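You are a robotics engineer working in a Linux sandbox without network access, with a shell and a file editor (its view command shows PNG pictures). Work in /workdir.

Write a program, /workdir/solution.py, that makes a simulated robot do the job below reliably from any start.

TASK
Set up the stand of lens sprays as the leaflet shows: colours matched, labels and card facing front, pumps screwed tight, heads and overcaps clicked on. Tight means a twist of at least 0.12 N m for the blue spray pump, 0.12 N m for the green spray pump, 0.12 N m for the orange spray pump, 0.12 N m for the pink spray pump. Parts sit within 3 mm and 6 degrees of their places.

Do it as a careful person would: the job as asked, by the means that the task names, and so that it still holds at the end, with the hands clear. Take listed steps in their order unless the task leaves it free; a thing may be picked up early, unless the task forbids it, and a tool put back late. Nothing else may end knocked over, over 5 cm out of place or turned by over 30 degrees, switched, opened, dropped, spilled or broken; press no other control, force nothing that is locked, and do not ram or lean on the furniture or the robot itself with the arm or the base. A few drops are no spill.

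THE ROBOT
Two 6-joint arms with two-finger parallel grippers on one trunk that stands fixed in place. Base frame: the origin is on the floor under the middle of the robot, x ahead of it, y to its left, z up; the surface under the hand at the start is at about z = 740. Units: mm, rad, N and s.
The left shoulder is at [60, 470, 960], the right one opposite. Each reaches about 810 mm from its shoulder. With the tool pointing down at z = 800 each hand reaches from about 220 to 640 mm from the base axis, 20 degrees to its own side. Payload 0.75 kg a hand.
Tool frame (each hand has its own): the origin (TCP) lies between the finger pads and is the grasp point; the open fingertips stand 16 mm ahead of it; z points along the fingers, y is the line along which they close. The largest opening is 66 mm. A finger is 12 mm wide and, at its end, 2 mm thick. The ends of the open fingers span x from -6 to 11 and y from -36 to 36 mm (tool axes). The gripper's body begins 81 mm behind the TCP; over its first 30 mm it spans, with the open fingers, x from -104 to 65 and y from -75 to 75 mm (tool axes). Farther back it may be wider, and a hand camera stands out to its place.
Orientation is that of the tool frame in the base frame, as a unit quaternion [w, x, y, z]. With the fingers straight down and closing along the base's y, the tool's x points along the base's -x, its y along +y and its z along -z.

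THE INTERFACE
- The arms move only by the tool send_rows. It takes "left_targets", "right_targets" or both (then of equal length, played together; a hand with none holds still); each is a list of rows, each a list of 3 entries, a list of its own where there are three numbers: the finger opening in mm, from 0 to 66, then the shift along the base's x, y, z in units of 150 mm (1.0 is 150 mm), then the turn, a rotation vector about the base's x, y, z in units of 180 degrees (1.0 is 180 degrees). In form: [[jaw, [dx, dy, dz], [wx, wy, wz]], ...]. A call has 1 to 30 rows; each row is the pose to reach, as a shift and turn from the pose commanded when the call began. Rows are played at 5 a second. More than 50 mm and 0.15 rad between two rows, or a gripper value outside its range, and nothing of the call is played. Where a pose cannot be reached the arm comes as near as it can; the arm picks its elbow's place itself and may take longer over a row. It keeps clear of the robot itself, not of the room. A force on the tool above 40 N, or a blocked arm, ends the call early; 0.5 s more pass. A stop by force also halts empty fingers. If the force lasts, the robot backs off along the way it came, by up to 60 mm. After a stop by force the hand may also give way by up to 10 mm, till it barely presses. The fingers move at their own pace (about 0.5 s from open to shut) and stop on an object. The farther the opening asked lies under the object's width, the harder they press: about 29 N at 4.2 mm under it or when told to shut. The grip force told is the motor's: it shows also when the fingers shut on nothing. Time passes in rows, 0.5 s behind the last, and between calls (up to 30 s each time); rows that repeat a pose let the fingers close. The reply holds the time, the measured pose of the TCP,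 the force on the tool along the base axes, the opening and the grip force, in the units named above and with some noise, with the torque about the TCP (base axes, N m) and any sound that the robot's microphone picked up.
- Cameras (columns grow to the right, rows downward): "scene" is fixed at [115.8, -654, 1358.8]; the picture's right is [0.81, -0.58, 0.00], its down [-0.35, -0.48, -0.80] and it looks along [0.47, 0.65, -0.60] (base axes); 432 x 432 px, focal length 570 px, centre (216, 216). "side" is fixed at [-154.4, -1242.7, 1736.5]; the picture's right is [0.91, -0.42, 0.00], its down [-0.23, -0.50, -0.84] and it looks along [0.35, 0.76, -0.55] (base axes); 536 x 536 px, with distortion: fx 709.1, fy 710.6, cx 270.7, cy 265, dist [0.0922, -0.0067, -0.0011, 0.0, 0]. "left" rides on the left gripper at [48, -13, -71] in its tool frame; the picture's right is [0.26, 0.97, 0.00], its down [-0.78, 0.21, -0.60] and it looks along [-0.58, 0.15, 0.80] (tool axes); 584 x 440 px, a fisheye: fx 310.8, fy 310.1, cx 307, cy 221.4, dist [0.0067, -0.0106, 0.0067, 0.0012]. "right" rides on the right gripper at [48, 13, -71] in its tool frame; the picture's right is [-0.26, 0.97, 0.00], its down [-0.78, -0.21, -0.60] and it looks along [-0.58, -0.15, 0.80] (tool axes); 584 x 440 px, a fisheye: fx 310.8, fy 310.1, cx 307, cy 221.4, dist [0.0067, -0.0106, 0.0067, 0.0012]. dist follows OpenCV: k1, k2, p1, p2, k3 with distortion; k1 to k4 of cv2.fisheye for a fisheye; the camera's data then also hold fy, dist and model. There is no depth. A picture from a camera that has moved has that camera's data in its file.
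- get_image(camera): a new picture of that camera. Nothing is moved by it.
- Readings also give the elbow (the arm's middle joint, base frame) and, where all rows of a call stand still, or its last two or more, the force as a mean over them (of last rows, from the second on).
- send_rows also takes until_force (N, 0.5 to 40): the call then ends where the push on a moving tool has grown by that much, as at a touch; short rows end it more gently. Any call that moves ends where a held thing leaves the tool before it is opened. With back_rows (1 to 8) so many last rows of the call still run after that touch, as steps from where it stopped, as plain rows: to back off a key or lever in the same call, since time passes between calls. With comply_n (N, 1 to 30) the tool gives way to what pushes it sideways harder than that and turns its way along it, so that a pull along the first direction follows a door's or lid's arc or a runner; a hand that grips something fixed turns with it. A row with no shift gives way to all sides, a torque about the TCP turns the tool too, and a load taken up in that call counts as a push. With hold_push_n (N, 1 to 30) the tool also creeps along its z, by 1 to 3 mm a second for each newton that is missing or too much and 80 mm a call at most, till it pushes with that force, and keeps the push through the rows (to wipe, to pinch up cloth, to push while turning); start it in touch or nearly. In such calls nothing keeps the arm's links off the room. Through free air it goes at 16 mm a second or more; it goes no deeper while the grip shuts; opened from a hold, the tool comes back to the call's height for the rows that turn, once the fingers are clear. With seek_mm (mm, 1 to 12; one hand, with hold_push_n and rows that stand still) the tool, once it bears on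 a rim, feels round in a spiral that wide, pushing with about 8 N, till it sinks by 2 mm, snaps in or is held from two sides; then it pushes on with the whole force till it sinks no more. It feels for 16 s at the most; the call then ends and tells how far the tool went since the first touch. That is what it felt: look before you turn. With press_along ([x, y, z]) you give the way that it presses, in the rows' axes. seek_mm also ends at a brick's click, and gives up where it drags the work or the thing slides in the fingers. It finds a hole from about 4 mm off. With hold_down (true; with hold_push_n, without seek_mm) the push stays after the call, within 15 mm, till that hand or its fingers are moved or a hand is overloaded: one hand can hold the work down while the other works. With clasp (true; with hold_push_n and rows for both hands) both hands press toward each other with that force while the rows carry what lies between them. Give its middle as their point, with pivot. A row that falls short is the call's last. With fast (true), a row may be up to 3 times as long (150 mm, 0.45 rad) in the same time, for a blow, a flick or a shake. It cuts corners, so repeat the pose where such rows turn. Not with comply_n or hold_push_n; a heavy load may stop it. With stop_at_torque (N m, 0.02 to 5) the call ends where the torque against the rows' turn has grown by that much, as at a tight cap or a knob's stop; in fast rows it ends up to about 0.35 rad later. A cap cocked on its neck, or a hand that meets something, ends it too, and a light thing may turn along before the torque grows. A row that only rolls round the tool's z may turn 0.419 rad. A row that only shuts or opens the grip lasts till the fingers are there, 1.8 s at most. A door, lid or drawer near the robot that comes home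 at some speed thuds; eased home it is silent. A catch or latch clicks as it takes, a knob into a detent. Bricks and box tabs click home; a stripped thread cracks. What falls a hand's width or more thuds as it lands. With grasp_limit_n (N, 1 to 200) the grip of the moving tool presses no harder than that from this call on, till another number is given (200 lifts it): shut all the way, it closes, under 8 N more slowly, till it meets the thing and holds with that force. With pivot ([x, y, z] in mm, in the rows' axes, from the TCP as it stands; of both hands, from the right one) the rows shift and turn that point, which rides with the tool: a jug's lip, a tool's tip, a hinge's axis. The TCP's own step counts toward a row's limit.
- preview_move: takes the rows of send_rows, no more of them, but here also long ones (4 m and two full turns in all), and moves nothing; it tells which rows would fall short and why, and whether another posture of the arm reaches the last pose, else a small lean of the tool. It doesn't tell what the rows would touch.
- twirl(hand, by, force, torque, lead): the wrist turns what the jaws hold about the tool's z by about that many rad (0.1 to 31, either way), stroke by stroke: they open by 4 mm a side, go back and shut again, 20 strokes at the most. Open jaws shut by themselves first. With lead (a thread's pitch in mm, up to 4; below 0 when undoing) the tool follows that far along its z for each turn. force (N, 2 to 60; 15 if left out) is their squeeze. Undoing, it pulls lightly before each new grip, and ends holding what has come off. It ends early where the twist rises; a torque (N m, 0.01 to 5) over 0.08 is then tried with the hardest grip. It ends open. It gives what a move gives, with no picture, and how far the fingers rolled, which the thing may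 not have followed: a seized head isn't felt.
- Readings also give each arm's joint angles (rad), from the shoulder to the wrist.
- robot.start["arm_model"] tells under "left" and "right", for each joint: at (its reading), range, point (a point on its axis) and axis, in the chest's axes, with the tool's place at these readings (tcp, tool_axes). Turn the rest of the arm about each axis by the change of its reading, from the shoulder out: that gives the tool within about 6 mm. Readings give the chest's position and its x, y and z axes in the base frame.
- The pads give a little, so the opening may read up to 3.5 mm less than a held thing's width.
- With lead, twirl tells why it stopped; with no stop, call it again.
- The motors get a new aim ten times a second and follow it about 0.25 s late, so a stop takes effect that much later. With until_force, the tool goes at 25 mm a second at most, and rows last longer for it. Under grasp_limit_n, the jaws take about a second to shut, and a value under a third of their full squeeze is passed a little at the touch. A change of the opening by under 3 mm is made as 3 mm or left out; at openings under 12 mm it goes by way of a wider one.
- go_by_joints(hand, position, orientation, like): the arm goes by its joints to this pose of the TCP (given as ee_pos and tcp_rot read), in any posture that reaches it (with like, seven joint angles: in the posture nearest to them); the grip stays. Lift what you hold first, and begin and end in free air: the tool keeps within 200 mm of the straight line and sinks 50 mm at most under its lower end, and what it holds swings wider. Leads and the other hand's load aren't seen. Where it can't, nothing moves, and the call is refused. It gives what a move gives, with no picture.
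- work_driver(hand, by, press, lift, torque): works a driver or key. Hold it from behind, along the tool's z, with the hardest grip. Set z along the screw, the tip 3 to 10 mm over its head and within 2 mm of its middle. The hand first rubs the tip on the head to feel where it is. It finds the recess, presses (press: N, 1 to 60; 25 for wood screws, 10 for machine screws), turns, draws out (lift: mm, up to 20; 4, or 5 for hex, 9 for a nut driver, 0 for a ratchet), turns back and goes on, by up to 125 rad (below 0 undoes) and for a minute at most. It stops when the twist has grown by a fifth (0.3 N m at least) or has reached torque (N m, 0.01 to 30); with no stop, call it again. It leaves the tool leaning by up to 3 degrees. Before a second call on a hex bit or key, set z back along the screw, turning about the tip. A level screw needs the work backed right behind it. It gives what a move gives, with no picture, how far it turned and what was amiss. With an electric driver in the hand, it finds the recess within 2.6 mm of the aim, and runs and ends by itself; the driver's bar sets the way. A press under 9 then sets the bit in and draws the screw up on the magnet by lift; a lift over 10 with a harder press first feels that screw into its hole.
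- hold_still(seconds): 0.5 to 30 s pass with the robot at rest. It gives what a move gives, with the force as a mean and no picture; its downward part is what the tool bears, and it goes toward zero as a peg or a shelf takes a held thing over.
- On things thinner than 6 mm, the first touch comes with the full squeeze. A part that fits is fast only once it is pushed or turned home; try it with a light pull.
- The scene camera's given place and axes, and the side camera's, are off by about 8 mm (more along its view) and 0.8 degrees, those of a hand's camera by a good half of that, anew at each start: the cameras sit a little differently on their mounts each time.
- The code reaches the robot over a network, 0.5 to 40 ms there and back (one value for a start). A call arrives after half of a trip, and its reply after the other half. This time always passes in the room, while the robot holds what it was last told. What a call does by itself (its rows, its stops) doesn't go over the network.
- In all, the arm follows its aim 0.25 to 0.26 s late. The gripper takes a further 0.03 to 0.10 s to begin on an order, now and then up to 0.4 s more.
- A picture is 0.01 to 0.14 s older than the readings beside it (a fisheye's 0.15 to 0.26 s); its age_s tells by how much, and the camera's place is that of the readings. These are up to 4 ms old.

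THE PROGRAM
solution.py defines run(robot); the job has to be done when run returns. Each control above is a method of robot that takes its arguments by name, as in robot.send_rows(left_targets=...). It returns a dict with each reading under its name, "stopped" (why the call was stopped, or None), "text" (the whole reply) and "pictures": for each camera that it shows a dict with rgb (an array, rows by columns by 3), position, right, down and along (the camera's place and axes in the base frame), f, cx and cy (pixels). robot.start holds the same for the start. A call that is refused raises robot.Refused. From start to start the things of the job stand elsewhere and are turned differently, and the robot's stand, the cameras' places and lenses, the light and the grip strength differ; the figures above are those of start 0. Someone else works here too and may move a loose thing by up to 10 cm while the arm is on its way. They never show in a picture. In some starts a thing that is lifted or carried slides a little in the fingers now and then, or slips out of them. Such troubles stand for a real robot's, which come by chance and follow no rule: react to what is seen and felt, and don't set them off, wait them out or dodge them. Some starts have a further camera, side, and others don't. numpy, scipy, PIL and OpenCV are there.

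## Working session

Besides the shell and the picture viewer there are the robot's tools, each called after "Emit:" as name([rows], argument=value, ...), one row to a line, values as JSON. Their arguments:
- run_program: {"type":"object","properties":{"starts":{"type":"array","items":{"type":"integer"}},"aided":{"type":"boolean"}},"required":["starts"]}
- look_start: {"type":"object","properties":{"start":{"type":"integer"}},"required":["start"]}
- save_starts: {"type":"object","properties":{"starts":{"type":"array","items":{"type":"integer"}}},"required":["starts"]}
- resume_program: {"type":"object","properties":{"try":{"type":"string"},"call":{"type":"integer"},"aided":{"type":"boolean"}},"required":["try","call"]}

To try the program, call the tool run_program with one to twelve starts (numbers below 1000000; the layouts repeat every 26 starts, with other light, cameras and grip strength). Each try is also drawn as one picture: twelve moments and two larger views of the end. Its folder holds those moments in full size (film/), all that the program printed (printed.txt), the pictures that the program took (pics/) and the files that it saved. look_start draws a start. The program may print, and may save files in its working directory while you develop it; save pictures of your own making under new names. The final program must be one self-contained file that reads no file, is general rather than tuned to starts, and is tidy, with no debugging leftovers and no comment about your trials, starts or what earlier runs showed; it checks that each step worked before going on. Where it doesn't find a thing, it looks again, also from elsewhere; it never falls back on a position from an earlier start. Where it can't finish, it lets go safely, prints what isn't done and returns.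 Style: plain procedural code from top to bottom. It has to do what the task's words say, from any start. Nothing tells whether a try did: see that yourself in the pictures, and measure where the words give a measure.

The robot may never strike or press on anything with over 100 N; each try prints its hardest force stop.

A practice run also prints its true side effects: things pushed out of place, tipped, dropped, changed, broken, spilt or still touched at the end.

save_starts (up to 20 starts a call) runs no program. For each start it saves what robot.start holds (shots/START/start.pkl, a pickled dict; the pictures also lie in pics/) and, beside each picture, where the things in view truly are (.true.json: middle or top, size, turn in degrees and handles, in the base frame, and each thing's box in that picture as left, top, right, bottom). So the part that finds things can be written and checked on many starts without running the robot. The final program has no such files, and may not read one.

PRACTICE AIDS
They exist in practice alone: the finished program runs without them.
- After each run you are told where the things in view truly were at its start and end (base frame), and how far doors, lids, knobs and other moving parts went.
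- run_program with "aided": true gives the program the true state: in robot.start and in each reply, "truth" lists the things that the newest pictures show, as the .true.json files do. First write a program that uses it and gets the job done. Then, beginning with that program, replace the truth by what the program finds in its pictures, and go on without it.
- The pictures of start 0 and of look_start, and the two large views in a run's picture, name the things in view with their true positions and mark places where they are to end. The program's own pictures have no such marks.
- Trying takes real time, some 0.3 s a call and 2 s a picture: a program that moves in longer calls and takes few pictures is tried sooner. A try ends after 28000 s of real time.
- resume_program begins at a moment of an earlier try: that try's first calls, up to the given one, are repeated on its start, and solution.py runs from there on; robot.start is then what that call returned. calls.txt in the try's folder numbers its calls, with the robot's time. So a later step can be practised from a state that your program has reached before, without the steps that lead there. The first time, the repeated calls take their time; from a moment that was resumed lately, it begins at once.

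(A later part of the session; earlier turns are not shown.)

```bash
cd /workdir && cat src/a_arm.py src/b_move.py
```

```text
"""Sets up the stand of lens sprays: bottles, pumps, heads, overcaps and header card."""
import cv2
import numpy as np
from scipy import sparse
from scipy.sparse.csgraph import connected_components
from scipy.spatial import ConvexHull
from scipy.spatial.transform import Rotation

# ---------------------------------------------------------------- frames and arm geometry
# A pose is a 4 x 4 matrix in the base frame; lengths are in mm, angles in rad.

HANDS = ("left", "right")
SIDE = {"left": -1.0, "right": 1.0}
OTHER = {"left": "right", "right": "left"}
UPPER_ARM, FOREARM, TOOL_LENGTH, ELBOW_BEND = 305.85, 300.0, 199.7, 0.196
TOOL_AXES = np.array([[0.0, 0, 1], [0, 1, 0], [-1, 0, 0]])
# the joint angles that moves are planned in, and the wider stops that the motors' aim is kept in
JOINT_LOW = np.array([-1.2, -1.0, 0.44, -2.0, 0.25, -2.9])
JOINT_HIGH = np.array([2.6, 1.2, 2.75, 2.0, 2.1, 2.9])
JOINT_STOPS = np.array([[-2.9, -1.7, 0.3, -2.9, -1.7, -2.95], [2.9, 1.218, 3.0, 2.9, 2.17, 2.95]])
UP, FRONT = np.array([0.0, 0, 1]), np.array([-1.0, 0, 0])
DEG = np.pi / 180

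STATE = {}


class Failed(Exception):
    """A step could not be done."""


def turn(axis, angle):
    """Rotation matrices about the x (0), y (1) or z (2) axis."""
    angle = np.asarray(angle, float)
    i, j = (axis + 1) % 3, (axis + 2) % 3
    rot = np.zeros(angle.shape + (3, 3))
    rot[..., axis, axis] = 1
    rot[..., i, i] = rot[..., j, j] = np.cos(angle)
    rot[..., j, i] = np.sin(angle)
    rot[..., i, j] = -np.sin(angle)
    return rot


def pose(place=(0, 0, 0), rot=np.eye(3)):
    place = np.asarray(place, float)
    frame = np.zeros(np.broadcast_shapes(place.shape[:-1], rot.shape[:-2]) + (4, 4))
    frame[..., :3, :3], frame[..., :3, 3], frame[..., 3, 3] = rot, place, 1
    return frame


def inverse(frame):
    return np.linalg.inv(frame)


def moved(frame, shift):
    return pose(frame[..., :3, 3] + shift, frame[..., :3, :3])


def apply(frame, points):
    return np.asarray(points, float) @ frame[..., :3, :3].swapaxes(-1, -2) + (
        frame[..., None, :3, 3] if np.ndim(points) > 1 else frame[..., :3, 3])


def rotvec(rot):
    return Rotation.from_matrix(rot).as_rotvec()


def spin(vector):
    return Rotation.from_rotvec(vector).as_matrix()


def norm(vectors):
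    return np.linalg.norm(vectors, axis=-1)


def unit(vectors):
    return vectors / (norm(vectors)[..., None] + 1e-12)


def wrap(angle):
    return (angle + np.pi) % (2 * np.pi) - np.pi


def aimed(heading, pitch, roll=0.0):
    """Tool axes with the fingers pointing along a heading and pitched down."""
    return turn(2, heading) @ turn(1, pitch) @ turn(0, roll) @ TOOL_AXES


def shoulder(hand):
    return np.array([60.0, -470 * SIDE[hand], 960])


def linkage(hand, q):
    """Tool pose, joint places and joint axes for one or many sets of six joint angles."""
    side, q = SIDE[hand], np.moveaxis(np.asarray(q, float), -1, 0)
    waist = turn(2, side * q[0])
    base = shoulder(hand) + 0 * waist[..., 2]
    elbow = base + (waist @ turn(1, q[1] + ELBOW_BEND))[..., 2] * UPPER_ARM
    fore = waist @ turn(1, q[1] + q[2] - np.pi / 2)
    wrist = elbow + fore[..., 0] * FOREARM
    bent = fore @ turn(0, side * q[3]) @ turn(1, q[4])
    tool = pose(wrist + bent[..., 0] * TOOL_LENGTH, bent @ turn(0, side * q[5]) @ TOOL_AXES)
    places = np.stack([base, base, elbow, wrist, wrist, wrist], -2)
    axes = np.stack([side * waist[..., 2], waist[..., 1], waist[..., 1],
                     side * fore[..., 0], bent[..., 1], side * bent[..., 0]], -2)
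    return tool, places, axes


def forward(hand, q):
    return linkage(hand, q)[0]


def jacobian(hand, q, point):
    """Shift of a point on the tool and turn of the tool for each joint's turn."""
    _, places, axes = linkage(hand, q)
    return np.vstack([np.cross(axes, point - places).T, axes.T])


def solve_joints(hand, tool):
    """Joint angles for one or many tool poses; a pose out of reach gives a stretched arm."""
    side, rot = SIDE[hand], tool[..., :3, :3]
    wrist = tool[..., :3, 3] - rot[..., 2] * TOOL_LENGTH - shoulder(hand)
    cosine = (norm(wrist) ** 2 - UPPER_ARM ** 2 - FOREARM ** 2) / (2 * UPPER_ARM * FOREARM)
    bend = np.arccos(np.clip(cosine, -1, 0.99))
    waist = np.arctan2(wrist[..., 1], wrist[..., 0])
    lean = np.arctan2(norm(wrist[..., :2]), wrist[..., 2]) - np.arctan2(
        FOREARM * np.sin(bend), UPPER_ARM + FOREARM * np.cos(bend))
    rest = (turn(2, waist) @ turn(1, lean + bend - np.pi / 2)).swapaxes(-1, -2) @ rot @ TOOL_AXES.T
    return np.stack([side * waist, lean - ELBOW_BEND, bend + ELBOW_BEND,
                     side * np.arctan2(rest[..., 1, 0], -rest[..., 2, 0]),
                     np.arccos(np.clip(rest[..., 0, 0], -1, 1)),
                     side * np.arctan2(rest[..., 0, 1], rest[..., 0, 2])], -1)


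def joint_room(hand, tool):
    """How far the joint nearest to its limit is from it (below 0: out of reach)."""
    q = solve_joints(hand, tool) - STATE["offset"][hand]
    return np.minimum(q - JOINT_LOW, JOINT_HIGH - q).min(-1)


# ---------------------------------------------------------------- moving the soft arms
# Joint angles here are true ones: the reading plus the calibrated offset. The motors' aim
# lies beyond them by the sag under gravity, the friction and a bias that is learnt on the way.

FRICTION = np.array([0.0012, 0.012, 0.005, 0.0035, 0.005, 0.003])
STIFFNESS = np.array([400.0, 250, 220, 150, 100, 20]) * 1000


def call(name, **arguments):
    try:
        reply = getattr(STATE["robot"], name)(**arguments)
    except STATE["robot"].Refused as refusal:
        raise Failed(f"{name} was refused: {refusal}")
    if "left_ee_pos" in reply:
        STATE["reading"] = reply
    heard = reply["text"].partition("heard:")[2]
    STATE["snaps"] = max(STATE["snaps"] + ("snap" in heard) - ("pop" in heard), 0)
    return reply


def read_arm(hand, reading):
    """Joint angles and tool pose as the motors report them."""
    q = np.array(reading[hand + "_joint angles"], float)[[0, 1, 3, 4, 5, 6]]
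    return q, pose(reading[hand + "_ee_pos"], forward(hand, q)[:3, :3])


def joints(hand):
    return read_arm(hand, STATE["reading"])[0] + STATE["offset"][hand]


def tool_pose(hand, reading=None):
    q, tool = read_arm(hand, reading or STATE["reading"])
    return moved(forward(hand, q + STATE["offset"][hand]), tool[:3, 3] - forward(hand, q)[:3, 3])


def opening(hand):
    return STATE["reading"][hand + "_grip_width"]


def sag(hand, q):
    tool, _, axes = linkage(hand, q)
    lever = axes @ np.cross(tool[:3, 2], -UP)
    fore = np.cos(q[1] + q[2] - np.pi / 2)
    return np.array([0, 16 * (np.sin(q[1] + ELBOW_BEND) + 0.6 * fore + 0.15 * lever[1]),
                     7 * (fore + 0.25 * lever[2]), 10 * lever[3], 6 * lever[4], 0]) / 1000


def play(hand, aims, jaw=None, pace=30.0, rest=0, **options):
    """Takes the motors' aim through joint angles, at so many mm a row."""
    if jaw is not None:
        STATE["jaw"][hand] = float(np.clip(jaw, 0, 66))
    path = [STATE["aim"][hand]]
    for aim in np.clip(np.reshape(aims, (-1, 6)), *JOINT_STOPS):
        line = np.linspace(path[-1], aim, 9)
        tools = forward(hand, line)
        turns = norm(rotvec(tools[1:, :3, :3] @ tools[:-1, :3, :3].swapaxes(1, 2)))
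        rows = max(8 * norm(np.diff(tools[:, :3, 3], axis=0)).max() / pace, 8 * turns.max() / 0.14,
                   np.abs(aim - path[-1]).max() / 0.2, 1)
        path += list(np.linspace(path[-1], aim, int(np.ceil(rows)) + 1)[1:])
    path = path[1:] + [path[-1]] * rest
    for part in np.array_split(np.array(path), (len(path) + 23) // 24):
        begin, tools = forward(hand, STATE["aim"][hand]), forward(hand, part)
        shifts = (tools[:, :3, 3] - begin[:3, 3]) / 150
        turns = rotvec(tools[:, :3, :3] @ begin[:3, :3].T) / np.pi
        rows = [[STATE["jaw"][hand], s.tolist(), t.tolist()] for s, t in zip(shifts, turns)]
        reply = call("send_rows", **{hand + "_targets": rows}, **options)
        if reply["stopped"] or "out of reach" in reply["text"]:
            resume(hand, OTHER[hand])
            raise Failed(f"the {hand} arm was stopped: {reply['stopped'] or 'out of reach'}")
        STATE["aim"][hand] = part[-1]


def resume(*hands):
    """Gives the motors of some arms a known aim, at the places where these are."""
    for hand in hands:
        STATE["aim"][hand], STATE["drag"][hand] = joints(hand) - STATE["offset"][hand], np.zeros(6)
        STATE["known"][hand] = False
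    for hand in hands:
        aim = np.clip(STATE["aim"][hand] - sag(hand, joints(hand)) + STATE["bias"][hand], *JOINT_STOPS)
        tool = forward(hand, aim)
        call("go_by_joints", hand=hand, position=tool[:3, 3].tolist(),
             orientation=np.roll(Rotation.from_matrix(tool[:3, :3]).as_quat(), 1).tolist(),
             like=np.insert(aim, 2, 0).tolist())
        STATE["aim"][hand], STATE["known"][hand] = aim, True


def drive(hand, path, force=None, point=None, **options):
    """Goes through true joint angles; with a force, the arm leans on a point with it."""
    aims, last, drag = [], joints(hand), STATE["drag"][hand]
    for q in path:
        drag = np.where(np.abs(q - last) > 0.0012, np.sign(q - last), drag)
        aim = q - STATE["offset"][hand] - sag(hand, q) + FRICTION * drag + STATE["bias"][hand]
        if force is not None:
            aim = aim + jacobian(hand, q, point)[:3].T @ force / STIFFNESS
        aims.append(aim)
        last = q
    STATE["drag"][hand] = drag
    play(hand, aims, **options)


def learn_bias(hand):
    """After a move in free air: what the aim holds beyond sag and friction."""
    q = joints(hand)
    bias = STATE["aim"][hand] - q + STATE["offset"][hand] + sag(hand, q) - FRICTION * STATE["drag"][hand]
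    STATE["bias"][hand] = np.clip(bias, -0.035, 0.035)


def line_to(hand, goal, step=12.0):
    """Joint angles along the straight way to a tool pose."""
    begin = tool_pose(hand)
    shift, twist = goal[:3, 3] - begin[:3, 3], rotvec(goal[:3, :3] @ begin[:3, :3].T)
    share = np.linspace(0, 1, int(max(norm(shift) / step, norm(twist) / 0.1)) + 2)[1:, None]
    tools = pose(begin[:3, 3] + share * shift, spin(share * twist) @ begin[:3, :3])
    path = np.clip(solve_joints(hand, tools), *(JOINT_STOPS + STATE["offset"][hand]))
    if norm((forward(hand, path) - tools)[:, :3, 3]).max() > 15 or path[:, 4].min() < 0.05:
        raise Failed(f"the {hand} arm cannot reach along its way")
    return path


def slide(hand, goal, step=12.0, **options):
    drive(hand, line_to(hand, goal, step), **options)
    learn_bias(hand)


def miss_at(hand, goal, spot, height=None):
    """How far a spot of the tool, and the tool's turn, are off a goal once the shoulder has swung it to a height."""
    tool = tool_pose(hand)
    miss = np.r_[apply(tool, spot) - apply(goal, spot), rotvec(tool[:3, :3] @ goal[:3, :3].T)]
    swing = jacobian(hand, joints(hand), apply(tool, spot))[:, 1]
    return miss if height is None else miss + swing * (height - miss[2]) / swing[2]


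def nudge(hand, change, sinking):
    """Changes the motors' aim a little, and by the friction where a light joint turns back or the shoulder begins to sink."""
    drag = np.where(np.abs(change) > (0.0003, np.inf, np.inf, 0.0008, 0.0008, 0.003), np.sign(change), STATE["drag"][hand])
    drag[1] = 1 if sinking else drag[1]
    aim = STATE["aim"][hand] + change + 0.7 * FRICTION * (drag - STATE["drag"][hand])
    STATE["drag"][hand] = drag
    play(hand, [aim], pace=4)


def steer(hand, spot, miss, drop, follow):
    """One small step: the shoulder drops, the other joints follow by their own measure, the light ones undo a miss."""
    slopes, light = jacobian(hand, joints(hand), apply(tool_pose(hand), spot)), [0, 3, 4, 5]
    weight, change = np.r_[3, 3, 0.5, np.full(3, 70.0)], np.zeros(6)
    part = slopes[:, light] * weight[:, None]
    change[light] = -np.linalg.solve(part.T @ part + 150 * np.eye(4), part.T @ (miss * weight * (1, 1, 0, 1, 1, 1)))
    whole = slopes * np.repeat([1, 300], 3)[:, None]
    plumb = np.linalg.solve(whole.T @ whole + np.diag([0, 0, 2500, 0, 0, 0]), -whole[2])
    change += plumb * follow
    change[1] -= (drop + follow * slopes[2] @ plumb) / slopes[2, 1]
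    nudge(hand, change, drop)


def descend(hand, goal, spot, entry=0.0, lowest=0.0, step=4.0, within=0.45):
    """Lowers a spot of the tool along the plumb line through its goal, steering it to the entry.

    It bears on something when it lags more than the sticky shoulder usually makes it.
    Returns the height over the goal at which it ends.
    """
    lag, usual, waited, hover = 0.0, None, 0, max(entry + 2, lowest)
    level = height = miss_at(hand, goal, spot)[2]
    trace = []
    for _ in range(60):
        near, guided = entry - 1.5 < height < entry + 5, height < entry - 0.5
        miss = miss_at(hand, goal, spot, entry if near else level)
        astray = not guided and norm(miss[:2]) > within
        wait = astray and height < hover + 1.5 and waited < 7
        bears = lag - (4.0 if usual is None else usual) > (4.5 if height < entry + 2 else 15)
        skids = guided and lowest < 0 and norm(miss[:2]) > 6
        if bears or skids or STATE["snaps"] or (height < lowest + 0.8 and not wait):
            break
        drop = 0 if wait else min(step, height - (hover if height > hover + 1.5 else lowest))
        follow, level = (0, entry) if near else (level - height + drop / 2, height - drop / 2)
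        steer(hand, spot, 0.8 * miss * astray, drop, follow)
        sunk = height - miss_at(hand, goal, spot)[2]
        if drop and sunk > max(0.4 * drop, 0.9):
            usual = max(lag, lag + drop - sunk, -np.inf if usual is None else usual)
        lag, waited, height = lag + (drop - sunk) * (drop > 0), waited + wait, height - sunk
        trace.append("(%.1f)%.1f/%.1f" % (norm(miss[:2]), drop, sunk))
    note("    desc", " ".join(trace), miss[:2], round(height, 1), "STOP" * bool(bears), "SKID" * bool(skids))
    return height


def rub(hand, goal, spot):
    """Moves a spot that bears on a rim round its goal in a growing spiral; tells whether it sinks."""
    height = miss_at(hand, goal, spot)[2]
    trace = []
    for step in range(24):
        aside = turn(2, step * 50 * DEG)[:, 0] * (0.8 + 0.12 * step)
        steer(hand, spot, 0.8 * miss_at(hand, moved(goal, aside), spot), 0.2, 0)
        trace.append("%.1f,%.1f,%.1f" % tuple(miss_at(hand, goal, spot)[:3]))
        if miss_at(hand, goal, spot)[2] < height - 1.5:
            break
    note("    RUB", step, round(height, 1), " ".join(trace), STATE["reading"][hand + "_wrist_force"])
    return miss_at(hand, goal, spot)[2] < height - 1.5


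def lift(hand, height, aside=0.0):
    """Draws the hand up, unless its load snaps on; no joint is sent on ahead of those that stick."""
    begin = moved(tool_pose(hand), aside)
    drive(hand, line_to(hand, moved(begin, 4 * UP)), pace=4)
    for _ in range(int(height / 5) + 7):
        risen = (tool_pose(hand) - begin)[2, 3]
        note("   lift", (tool_pose(hand) - begin)[:3, 3], rotvec(tool_pose(hand)[:3, :3] @ begin[:3, :3].T) / DEG)
        if STATE["snaps"]:
            return
        if risen > height - 3:
            return learn_bias(hand)
        play(hand, [STATE["aim"][hand] + 0.85 * (solve_joints(hand, moved(begin, (risen + 7) * UP)) - joints(hand))], pace=4)
    raise Failed(f"the {hand} hand's load is stuck")


def set_jaw(hand, jaw, **options):
    play(hand, [], jaw=jaw, rest=3, **options)


def take_over(robot):
    STATE.update(robot=robot, reading=robot.start, things={}, lens={}, known={}, snaps=0)
    for name in ("offset", "mount", "aim", "drag", "bias"):
        STATE[name] = {hand: np.zeros(6) for hand in HANDS}
    STATE["jaw"] = {hand: 66.0 for hand in HANDS}
    resume(*HANDS)
```

```bash
cd /workdir && cat src/c_cam.py src/d_shape.py; ls dev; cat dev/dbg.py dev/common.py dev/stop.py dev/stopc.py dev/j.py
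```

```text
# ---------------------------------------------------------------- cameras

def make_view(hand, picture, reading):
    """A hand camera's picture together with the arm's readings at that moment."""
    q, tool = read_arm(hand, reading)
    left, _, right = np.linalg.svd(np.array([picture["right"], picture["down"], picture["along"]]).T)
    view = {"hand": hand, "rgb": np.asarray(picture["rgb"], np.uint8), "q": q,
            "slip": tool[:3, 3] - forward(hand, q)[:3, 3],
            "mount": inverse(tool) @ pose(picture["position"], left @ right),
            "focal": np.array([picture["f"], picture["fy"]]),
            "middle": np.array([picture["cx"], picture["cy"]]), "dist": np.asarray(picture["dist"]),
            "hands": {h: (tool_pose(h, reading), reading[h + "_grip_width"]) for h in HANDS}}
    place_view(view, STATE["offset"][hand], STATE["mount"][hand])
    return view


def camera_pose(view, offset, mount):
    tool = moved(forward(view["hand"], view["q"] + offset), view["slip"])
    return tool, tool @ pose(view["mount"][:3, 3] + mount[:3], spin(mount[3:]) @ view["mount"][:3, :3])


def place_view(view, offset, mount):
    tool, view["eye"] = camera_pose(view, offset, mount)
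    view["hands"][view["hand"]] = (tool, view["hands"][view["hand"]][1])


def look(hand):
    picture = call("get_image", camera=hand)["pictures"][hand]
    return make_view(hand, picture, STATE["reading"])


def bent_angle(view, angle):
    k = view["dist"]
    return 1 + angle ** 2 * (k[0] + angle ** 2 * (k[1] + angle ** 2 * (k[2] + angle ** 2 * k[3])))


def project(view, points):
    """Pixels of points of the base frame."""
    local = (points - view["eye"][:3, 3]) @ view["eye"][:3, :3]
    angle = np.minimum(np.arctan2(norm(local[..., :2]), local[..., 2]), 1.5)
    return view["middle"] + view["focal"] * unit(local[..., :2]) * (angle * bent_angle(view, angle))[..., None]


def local_rays(view, pixels):
    flat = (np.asarray(pixels, float) - view["middle"]) / view["focal"]
    angle = norm(flat)
    for _ in range(5):
        angle = norm(flat) / bent_angle(view, angle)
    return np.concatenate([unit(flat) * np.sin(angle)[..., None], np.cos(angle)[..., None]], -1)


def rays(view, pixels):
    return local_rays(view, pixels) @ view["eye"][:3, :3].T


def in_picture(view, pixels, margin=2):
    rows, columns = view["rgb"].shape[:2]
    return ((pixels >= margin) & (pixels <= (columns - 1 - margin, rows - 1 - margin))).all(-1) & (
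        norm((pixels - view["middle"]) / view["focal"]) < 1.05)


def sample(image, pixels):
    """Interpolated values of an image at pixels."""
    flat = np.asarray(pixels, np.float32).reshape(-1, 2)
    padded = np.resize(flat, (len(flat) // 1000 + 1, 1000, 2))
    values = cv2.remap(image, padded, None, cv2.INTER_LINEAR)
    return values.reshape((-1,) + image.shape[2:])[:len(flat)].reshape(np.shape(pixels)[:-1] + image.shape[2:])


# ---------------------------------------------------------------- self-calibration
# The readings are off by an angle at each joint, and each camera sits a little askew.
# Both are found by bundle adjustment over picture features seen from many postures.

def feature_tracks(views):
    """For features seen in three pictures or more: picture number, feature number and ray."""
    sift = cv2.SIFT_create(nfeatures=1200, contrastThreshold=0.015)
    pixels, marks = [], []
    for view in views:
        points, described = sift.detectAndCompute(cv2.cvtColor(view["rgb"], cv2.COLOR_RGB2GRAY), None)
        pixels.append(np.array([point.pt for point in points]) - 0.25)
        marks.append(np.sqrt(described / described.sum(1, keepdims=True)))
    first = np.cumsum([0] + [len(p) for p in pixels])
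    world = [rays(view, p) for view, p in zip(views, pixels)]
    links = []
    for i in range(len(views)):
        for j in range(i):
            gap = np.sqrt(np.maximum(2 - 2 * marks[i] @ marks[j].T, 0))
            b, two = gap.argmin(1), np.partition(gap, 1, axis=1)
            a = np.nonzero((two[:, 0] < 0.72 * two[:, 1]) & (gap.argmin(0)[b] == np.arange(len(b))))[0]
            b = b[a]
            base = unit(views[i]["eye"][:3, 3] - views[j]["eye"][:3, 3])
            across = np.abs((unit(np.cross(base, world[i][a])) * world[j][b]).sum(1))
            keep = (across < 0.1) & (norm(pixels[i][a] - pixels[j][b]) > 4)
            if keep.sum() >= 10:
                links.append(np.c_[a + first[i], b + first[j]][keep])
    if not links:
        raise Failed("the pictures have too little in common to calibrate the arms")
    links = np.vstack(links)
    graph = sparse.coo_matrix((np.ones(len(links)), links.T), shape=(first[-1],) * 2)
    track = connected_components(graph, directed=False)[1]
    shot = np.repeat(np.arange(len(views)), np.diff(first))
    counts = np.zeros((track.max() + 1, len(views)), int)
    np.add.at(counts, (track, shot), 1)
    keep = ((counts.sum(1) >= 3) & (counts.max(1) == 1))[track]
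    seen = np.vstack([local_rays(view, p) for view, p in zip(views, pixels)])
    return shot[keep], np.unique(track[keep], return_inverse=True)[1], seen[keep]


def calibrate(views):
    """Finds joint offsets and camera mounts; returns the features' places in the base frame."""
    shot, track, seen = feature_tracks(views)
    count, total = len(views), track.max() + 1
    spread = np.r_[np.tile([.015, .008, .008, .04, .025, .03, .25, .25, .25, .002, .002, .003], 2),
                   np.tile([.25, .25, .25, .0008, .0008, .0008], count)]
    unknown = np.zeros(len(spread))

    def eye(number, values):
        own = values[12 * HANDS.index(views[number]["hand"]):][:12]
        frame = camera_pose(views[number], own[:6], STATE["mount"][views[number]["hand"]] + own[6:])[1]
        wobble = values[24 + 6 * number:][:6]
        return pose(frame[:3, 3] + wobble[:3], spin(wobble[3:]) @ frame[:3, :3])

    for step in range(22):
        eyes = np.array([eye(i, unknown) for i in range(count)])
        chain = np.zeros((6 * count, len(unknown)))
        chain[:, 24:] = np.eye(6 * count)
        for i in range(count):
            for k in 12 * HANDS.index(views[i]["hand"]) + np.arange(12):
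                nudged = eye(i, unknown + 1e-5 * (np.arange(len(unknown)) == k))
                chain[6 * i:6 * i + 6, k] = np.r_[nudged[:3, 3] - eyes[i, :3, 3],
                                                  rotvec(nudged[:3, :3] @ eyes[i, :3, :3].T)] / 1e-5
        origin, ray = eyes[shot, :3, 3], np.einsum("nij,nj->ni", eyes[shot, :3, :3], seen)
        across = np.eye(3) - ray[:, :, None] * ray[:, None]
        scale, weight = max(0.05 * 0.75 ** step, 0.0015), np.ones(len(shot))
        for _ in range(4):
            hold, pull = np.zeros((total, 3, 3)) + 1e-12 * np.eye(3), np.zeros((total, 3))
            np.add.at(hold, track, across * weight[:, None, None])
            np.add.at(pull, track, np.einsum("nij,nj->ni", across, origin) * weight[:, None])
            points = np.linalg.solve(hold, pull[..., None])[..., 0]
            far, miss = norm(points[track] - origin), unit(points[track] - origin) - ray
            trust = (far > 80) / (1 + (norm(miss) / scale) ** 2) ** 2
            weight = trust / (far + 1) ** 2 + 1e-12
        root = np.sqrt(trust)[:, None, None] / max(scale, 0.002)
        by_point = across / (far[:, None, None] + 1) * root
        by_eye = np.concatenate([-by_point, -np.cross(ray[:, None], np.eye(3)) * root], 2)
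        lines = np.arange(len(shot) + 1)
        of_eye = sparse.bsr_matrix((by_eye, shot, lines), shape=(3 * len(shot), 6 * count)).tocsr()
        of_point = sparse.bsr_matrix((by_point, track, lines), shape=(3 * len(shot), 3 * total)).tocsr()
        blocks = np.zeros((total, 3, 3)) + 1e-6 * np.eye(3)
        np.add.at(blocks, track, by_point.swapaxes(1, 2) @ by_point)
        loose = sparse.bsr_matrix((np.linalg.inv(blocks), np.arange(total), np.arange(total + 1))).tocsr()
        mixed, error = of_eye.T @ of_point, (miss * root[:, 0]).ravel()
        normal = chain.T @ (of_eye.T @ of_eye - mixed @ loose @ mixed.T).toarray() @ chain
        slope = chain.T @ (of_eye.T @ error - mixed @ (loose @ (of_point.T @ error)))
        unknown -= np.linalg.solve(normal + np.diag(spread ** -2.0), slope + unknown / spread ** 2)
    good = norm(miss) < 0.004
    for number, hand in enumerate(HANDS):
        if good[np.array([view["hand"] == hand for view in views])[shot]].sum() < 200:
            raise Failed(f"the {hand} arm could not be calibrated")
    eyes = [eye(number, unknown) for number in range(count)]
    for number, hand in enumerate(HANDS):
        STATE["offset"][hand] = unknown[12 * number:][:6]
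        STATE["mount"][hand] = STATE["mount"][hand] + unknown[12 * number + 6:][:6]
    for view, frame in zip(views, eyes):
        place_view(view, STATE["offset"][view["hand"]], STATE["mount"][view["hand"]])
        view["eye"] = frame
    return points[np.bincount(track, good) >= 3]


# ---------------------------------------------------------------- shapes
# A thing is a dict with its kind, its colour and its pose: in the base frame, or in the tool
# frame of the hand that holds it. Its own z points up and its front faces its own -x.

COLOURS = ("blue", "green", "orange", "pink")
FIXED = ("mat", "stand", "holder", "fixtures")
POCKETS = {colour: np.array([-14.5, 90 - 60 * k, 10]) for k, colour in enumerate(COLOURS)}
SEATS = {"pump": 62 * UP, "head": 23 * UP, "cap": 14.9 * UP}
SLOT, GROOVE = np.array([30.5, 0, 10]), np.array([120.0, 160, 0])


def solid(corners, paint=None, rounding=0.0):
    """A convex solid: corners, face planes, and points on its edges with both faces' normals."""
    corners = np.asarray(corners, float)
    hull, edges = ConvexHull(corners), []
    normals = hull.equations[:, :3]
    for face, neighbours in enumerate(hull.neighbors):
        for k, other in enumerate(neighbours):
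            if other > face and normals[face] @ normals[other] < 0.9999:
                a, b = corners[np.delete(hull.simplices[face], k)]
                count = int(np.ceil(norm(b - a) ** 0.75 / 1.6))
                edges += [[a + (b - a) * (i + 0.5) / count, unit(b - a), normals[face], normals[other]]
                          for i in range(count)]
    middle = (corners.min(0) + corners.max(0)) / 2
    return {"corners": corners, "planes": np.unique(hull.equations.round(4), axis=0), "paint": paint, "rounding": rounding,
            "edges": np.array(edges), "middle": middle, "radius": norm(corners - middle).max()}


def block(half_x, half_y, low, high, corner=0.0, paint=None, rounding=0.0, at=(0, 0)):
    """An upright prism with rounded corners: one radius, or one for each corner."""
    angles = (np.arange(24) + 0.5) * 15 * DEG
    ring, corner = np.c_[np.cos(angles), np.sin(angles)], np.repeat(np.broadcast_to(corner, 4), 6)[:, None]
    ring = np.sign(ring) * ((half_x, half_y) - corner) + ring * corner * 1.004 + at
    return solid([[x, y, z] for x, y in np.unique(ring, axis=0) for z in (low, high)], paint, rounding)


def rod(radius, low, high, paint=None, rounding=0.0):
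    return block(radius, radius, low, high, radius, paint, rounding)


def finger(side, stations):
    return solid([[x, PAD[1] + side * y, z] for z, x0, x1, y0, y1 in stations for x in (x0, x1) for y in (y0, y1)])


PAD, FINGERTIP = np.array([2.7, 0.7, 0]), np.array([7.6, 0.7, 16])
FINGER = np.array([[16, -2.1, 7.6, 0, 2.65], [-20, -14.9, 15.1, 3.55, 17.4], [-36, -22, 18.5, 5, 24],
                   [-47, -27, 26, 6, 28], [-80, -24, 22, 7, 28]])
SHAPES = {
    "bottle": [block(16.7, 16.7, 0, 62, 3.8, "own"), rod(8.2, 58, 74, "own")],
    "pump": [rod(12.55, 0, 14.8, "own", 1.6), rod(8.95, 10, 20.1, "own", 1.8), rod(1.95, 20.1, 29.9, "white", 1.7),
             rod(1.5, -50, 3, "white")],
    "head": [block(6.65, 6.65, 0, 14.1, (3.2, 3.2, 6.65, 6.65), "own"),
             solid(rod(2.15, 6.4, 6.8)["corners"] @ turn(1, np.pi / 2) + 9.5 * UP, "white")],
    "cap": [rod(11, 0, 26.8, "own")],
    "card": [block(1.5, 110, 0, 170)] + [block(0.1, 24.4, 24, 117.3, 0, colour, at=(-1.6, 53.75 * (1.5 - k)))
                                         for k, colour in enumerate(COLOURS)],
    "stand": [block(44.8, 134.9, 0, 30, 6, "dark"), block(1.9, 110.5, 28.4, 28.5, 0, "shade", at=SLOT[:2])] + [
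        block(17.4, 17.4, 28.4, 28.5, 0, "shade", at=place[:2]) for place in POCKETS.values()],
    "holder": [block(13.8, 120.5, 0, 17, at=GROOVE[:2]), block(1.85, 110.3, 16.9, 17, 0, "shade", at=GROOVE[:2])],
    "fixtures": [block(20, 120, 0, 56, at=(117, -168)), block(30, 400, -10, 290, at=(185, -335)),
                 block(170, 150, -10, 60, at=(-25, -480)), block(20, 900, -10, 600, at=(305, 0))],
    "mat": [block(171, 295, -9, 0, at=(-24, 0)), block(600, 900, -30, -9)],
}
FINGERS = {side: [finger(side, FINGER[:3]), finger(side, FINGER[2:])] for side in (-1, 1)}


def the(kind, colour=None):
    if (kind, colour) not in STATE["things"]:
        raise Failed(f"the {colour} {kind} is not found")
    return STATE["things"][kind, colour]


def place_of(thing, view=None):
    """A thing's pose in the base frame, now or when a picture was taken."""
    if not thing.get("hand"):
        return thing["pose"]
    return (view["hands"][thing["hand"]][0] if view else tool_pose(thing["hand"])) @ thing["pose"]


def riders(base):
    """The things that sit on a base, and those that sit on them."""
    seated = [thing for thing in STATE["things"].values() if thing.get("base") is base]
    return seated + [top for thing in seated for top in riders(thing)]


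def put(thing, frame):
    """Gives a thing a new pose; its riders go along."""
    change = frame @ inverse(thing["pose"])
    for rider in riders(thing):
        rider["pose"] = change @ rider["pose"]
    thing["pose"] = frame


def seat_on(thing, base, seat):
    """Has a thing sit on a base, at a pose in the base's frame."""
    put(thing, base["pose"] @ seat)
    thing.update(base=base, seat=seat)


def paint_of(thing, part):
    return thing["colour"] if part["paint"] == "own" else part["paint"]


def crossing(part, frame, eye, points, grow):
    """Where lines from an eye (0) through points (1) enter a solid; infinite if they miss it."""
    back = inverse(frame)
    start, way = apply(back, eye), (points - eye) @ back[:3, :3].T
    if norm(np.cross(part["middle"] - start, unit(way))).min() > part["radius"] + grow:
        return np.full(len(points), np.inf)
    gap, speed = part["planes"] @ np.append(start, 1) - grow, way @ part["planes"][:, :3].T + 1e-9
    enter = np.where(speed < 0, -gap / speed, 0).max(1)
    return np.where(enter < np.where(speed > 0, -gap / speed, np.inf).min(1), enter, np.inf)


def among(item, items):
    return any(item is other for other in items)


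def in_sight(view, points, things=(), part=None, paint=None):
    """Which points neither fingers nor things hide; the given things, or this part of them, don't count.

    With a paint, things of that paint also hide the points that lie before them.
    """
    eye, clear = view["eye"][:3, 3], np.ones(len(points), bool)
    if not len(points):
        return clear
    reached = 1 - 1.5 / norm(points - eye)
    for tool, jaw in view["hands"].values():
        for side, pieces in FINGERS.items():
            for piece in pieces:
                clear &= crossing(piece, tool @ pose((0, side * jaw / 2, 0)), eye, points, 1.0) > 1
    for other in STATE["things"].values():
        for piece in SHAPES[other["kind"]] if other["kind"] != "mat" else ():
            if piece["paint"] == "shade":
                continue
            if not among(other, things) or (part is not None and piece is not part):
                alike = paint is not None and paint_of(other, piece) == paint
                enter = crossing(piece, place_of(other, view), eye, points, 3.0 if alike else 0.4)
                clear &= np.isinf(enter) if alike else enter > reached
    return clear
calls.py
cardgrip.py
cardplan.py
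clicks.py
common.py
cs.py
dbg.py
dims.py
dups.py
e1.py
e10.py
e11.py
e12.py
e2.py
e3.py
e4.py
e5.py
e6.py
e7.py
e8.py
e9.py
est.py
fake.py
findtest.py
fitf.py
fitk.py
fitk2.py
gates.py
heldall.py
heldtest.py
hs.py
j.py
k.py
lg.sh
lib.py
names.py
ov.py
pics.py
plantest.py
prof.py
rel.py
save.py
saved.py
sfm.py
sidetest.py
stop.py
stopc.py
sub.py
tops.py
trace.py
import pickle, time, copy, base64, zlib
np.set_printoptions(precision=2, suppress=True, linewidth=170)
STEERS=[]; VIEWS=[]; TEXTS=[]; _MARKS={}; BASE=[0]; TRUTH=[None]
_look=look
def look(hand):
    v=_look(hand); v['things']=copy.deepcopy(STATE['things']); v['truth']=TRUTH[0]; VIEWS.append(dict(v,rgb=None,call=BASE[0]+len(TEXTS),jpg=cv2.imencode('.jpg',v['rgb'],[cv2.IMWRITE_JPEG_QUALITY,93,cv2.IMWRITE_JPEG_SAMPLING_FACTOR,cv2.IMWRITE_JPEG_SAMPLING_FACTOR_444])[1])); v.pop('things'); v.pop('truth'); return v
def snapshot():
    s={k:v for k,v in STATE.items() if k not in('robot','dbg','views')}; s['lens']={h:dict(v,rgb=np.zeros((440,584,0))) for h,v in s.get('lens',{}).items()}; s['reading']={k:v for k,v in s['reading'].items() if k!='pictures'}
    return copy.deepcopy(s)
def mark(name):
    _MARKS[name]=(BASE[0]+len(TEXTS),snapshot()); note('MARK',name,_MARKS[name][0])
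def dump():
    LOG.flush()
    for i in range(0,len(VIEWS),200): pickle.dump(VIEWS[i:i+200],open('v%04d.pkl'%i,'wb'))
    pickle.dump((None,snapshot(),STATE['robot'].start.get('truth')),open('views.pkl','wb')); pickle.dump(STEERS,open('steers.pkl','wb'))
    pickle.dump(TEXTS,open('texts.pkl','wb')); mark('end'); pickle.dump(_MARKS,open('marks.pkl','wb'))
_print=print; LOG=open('log.txt','w'); TROUBLES=[0]
class Enough(Exception): pass
def print(*a):
    _print(*a); _print('>>>>',*a,file=LOG)
def note(*a):
    _print('%4d'%len(VIEWS),*[str(x).replace('np.float64','').replace('np.int64','') if not isinstance(x,float) else round(x,2) for x in a],file=LOG); LOG.flush()
    if a[0]=='TROUBLE':
        TROUBLES[0]+=1
        if TROUBLES[0]>=MOST: raise Enough()
_call=call
def call(name,**k):
    r=_call(name,**k); TEXTS.append((name,r['text'])); TRUTH[0]=r.get('truth')
    extra=[l for l in r['text'].split('\n') if not l.startswith(('stops so far','clock','left_','right_','chest','left joints','right joints'))]
    if extra and name!='get_image' and name!='go_by_joints': note('  SAID',' | '.join(extra)[:200])
    return r
def restore(robot):
    n,s=pickle.loads(zlib.decompress(base64.b64decode(SAVED))); STATE['snaps']=0; STATE.update(s); STATE['robot']=robot; BASE[0]=n
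    if not STATE.get('lens'): STATE['lens']={h:look(h) for h in HANDS}
    return STATE['things']
KIND={'bottle':'bottle','pump':'pump','head':'head','overcap':'cap','card':'card'}
def from_truth(truth):
    th={}
    for t in truth:
        w=t['name'].split()
        if w[-1] not in KIND: continue
        kind=KIND[w[-1]]; col=w[0] if kind!='card' else None
        R=turn(2,(t['yaw']+90)*DEG)
        if t['tilt']>45: R=turn(2,t['yaw']*DEG)@turn(1,90*DEG)
        cz={'bottle':37,'pump':-10,'head':7,'cap':13.5,'card':85}[kind]
        th[kind,col]=dict(kind=kind,colour=col,pose=pose(np.array(t['centre'])-R@[0,0,cz],R))
    C=th['card',None]['pose'][:3,3]
    for k in FIXED: th[k,None]=dict(kind=k,colour=None,pose=pose(C+(-117,-160,-1)))
    return th
def aided_world(robot):
    take_over(robot)
    views=survey()
    tr={}
    for r in [robot.start]+[call('get_image',camera='scene')]:
        for t in r['truth']: tr[t['name']]=t
    th=STATE['things']=from_truth(tr.values())
    for k,t in th.items():
        if k[0] in('fixtures','mat'): continue
        fit(t,views,[4,4,3,0,0.03*(k[0]=='card'),0.2*has_heading(t)])
    for k in('fixtures','mat'): th[k,None]['pose']=th['stand',None]['pose']
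    return th
def truth(*names):
    r=call('get_image',camera='scene')
    for t in r['truth']:
        if any(n in t['name'] for n in names): note('TRUE',t['name'],t['centre'],t['yaw'],t['tilt'],t['foot_top_z'])
def seat(col): return STATE['things']['stand',None]['pose']@pose((-14,90-60*COLOURS.index(col),10))
STOP=None; MOST=16
def ONLY(parts): return COLOURS

STOP=None; MOST=8; STEPS=STEPS[:1]
def ONLY(parts): return [c for c in COLOURS if is_behind_card(parts['bottle',c])]

def run(robot):
  try:
    if 'SAVED' in globals():
        restore(robot); job(robot,STATE['parts'],STATE['done'])
    else: job(robot)
  except Enough: print("enough")
  finally: dump()
```

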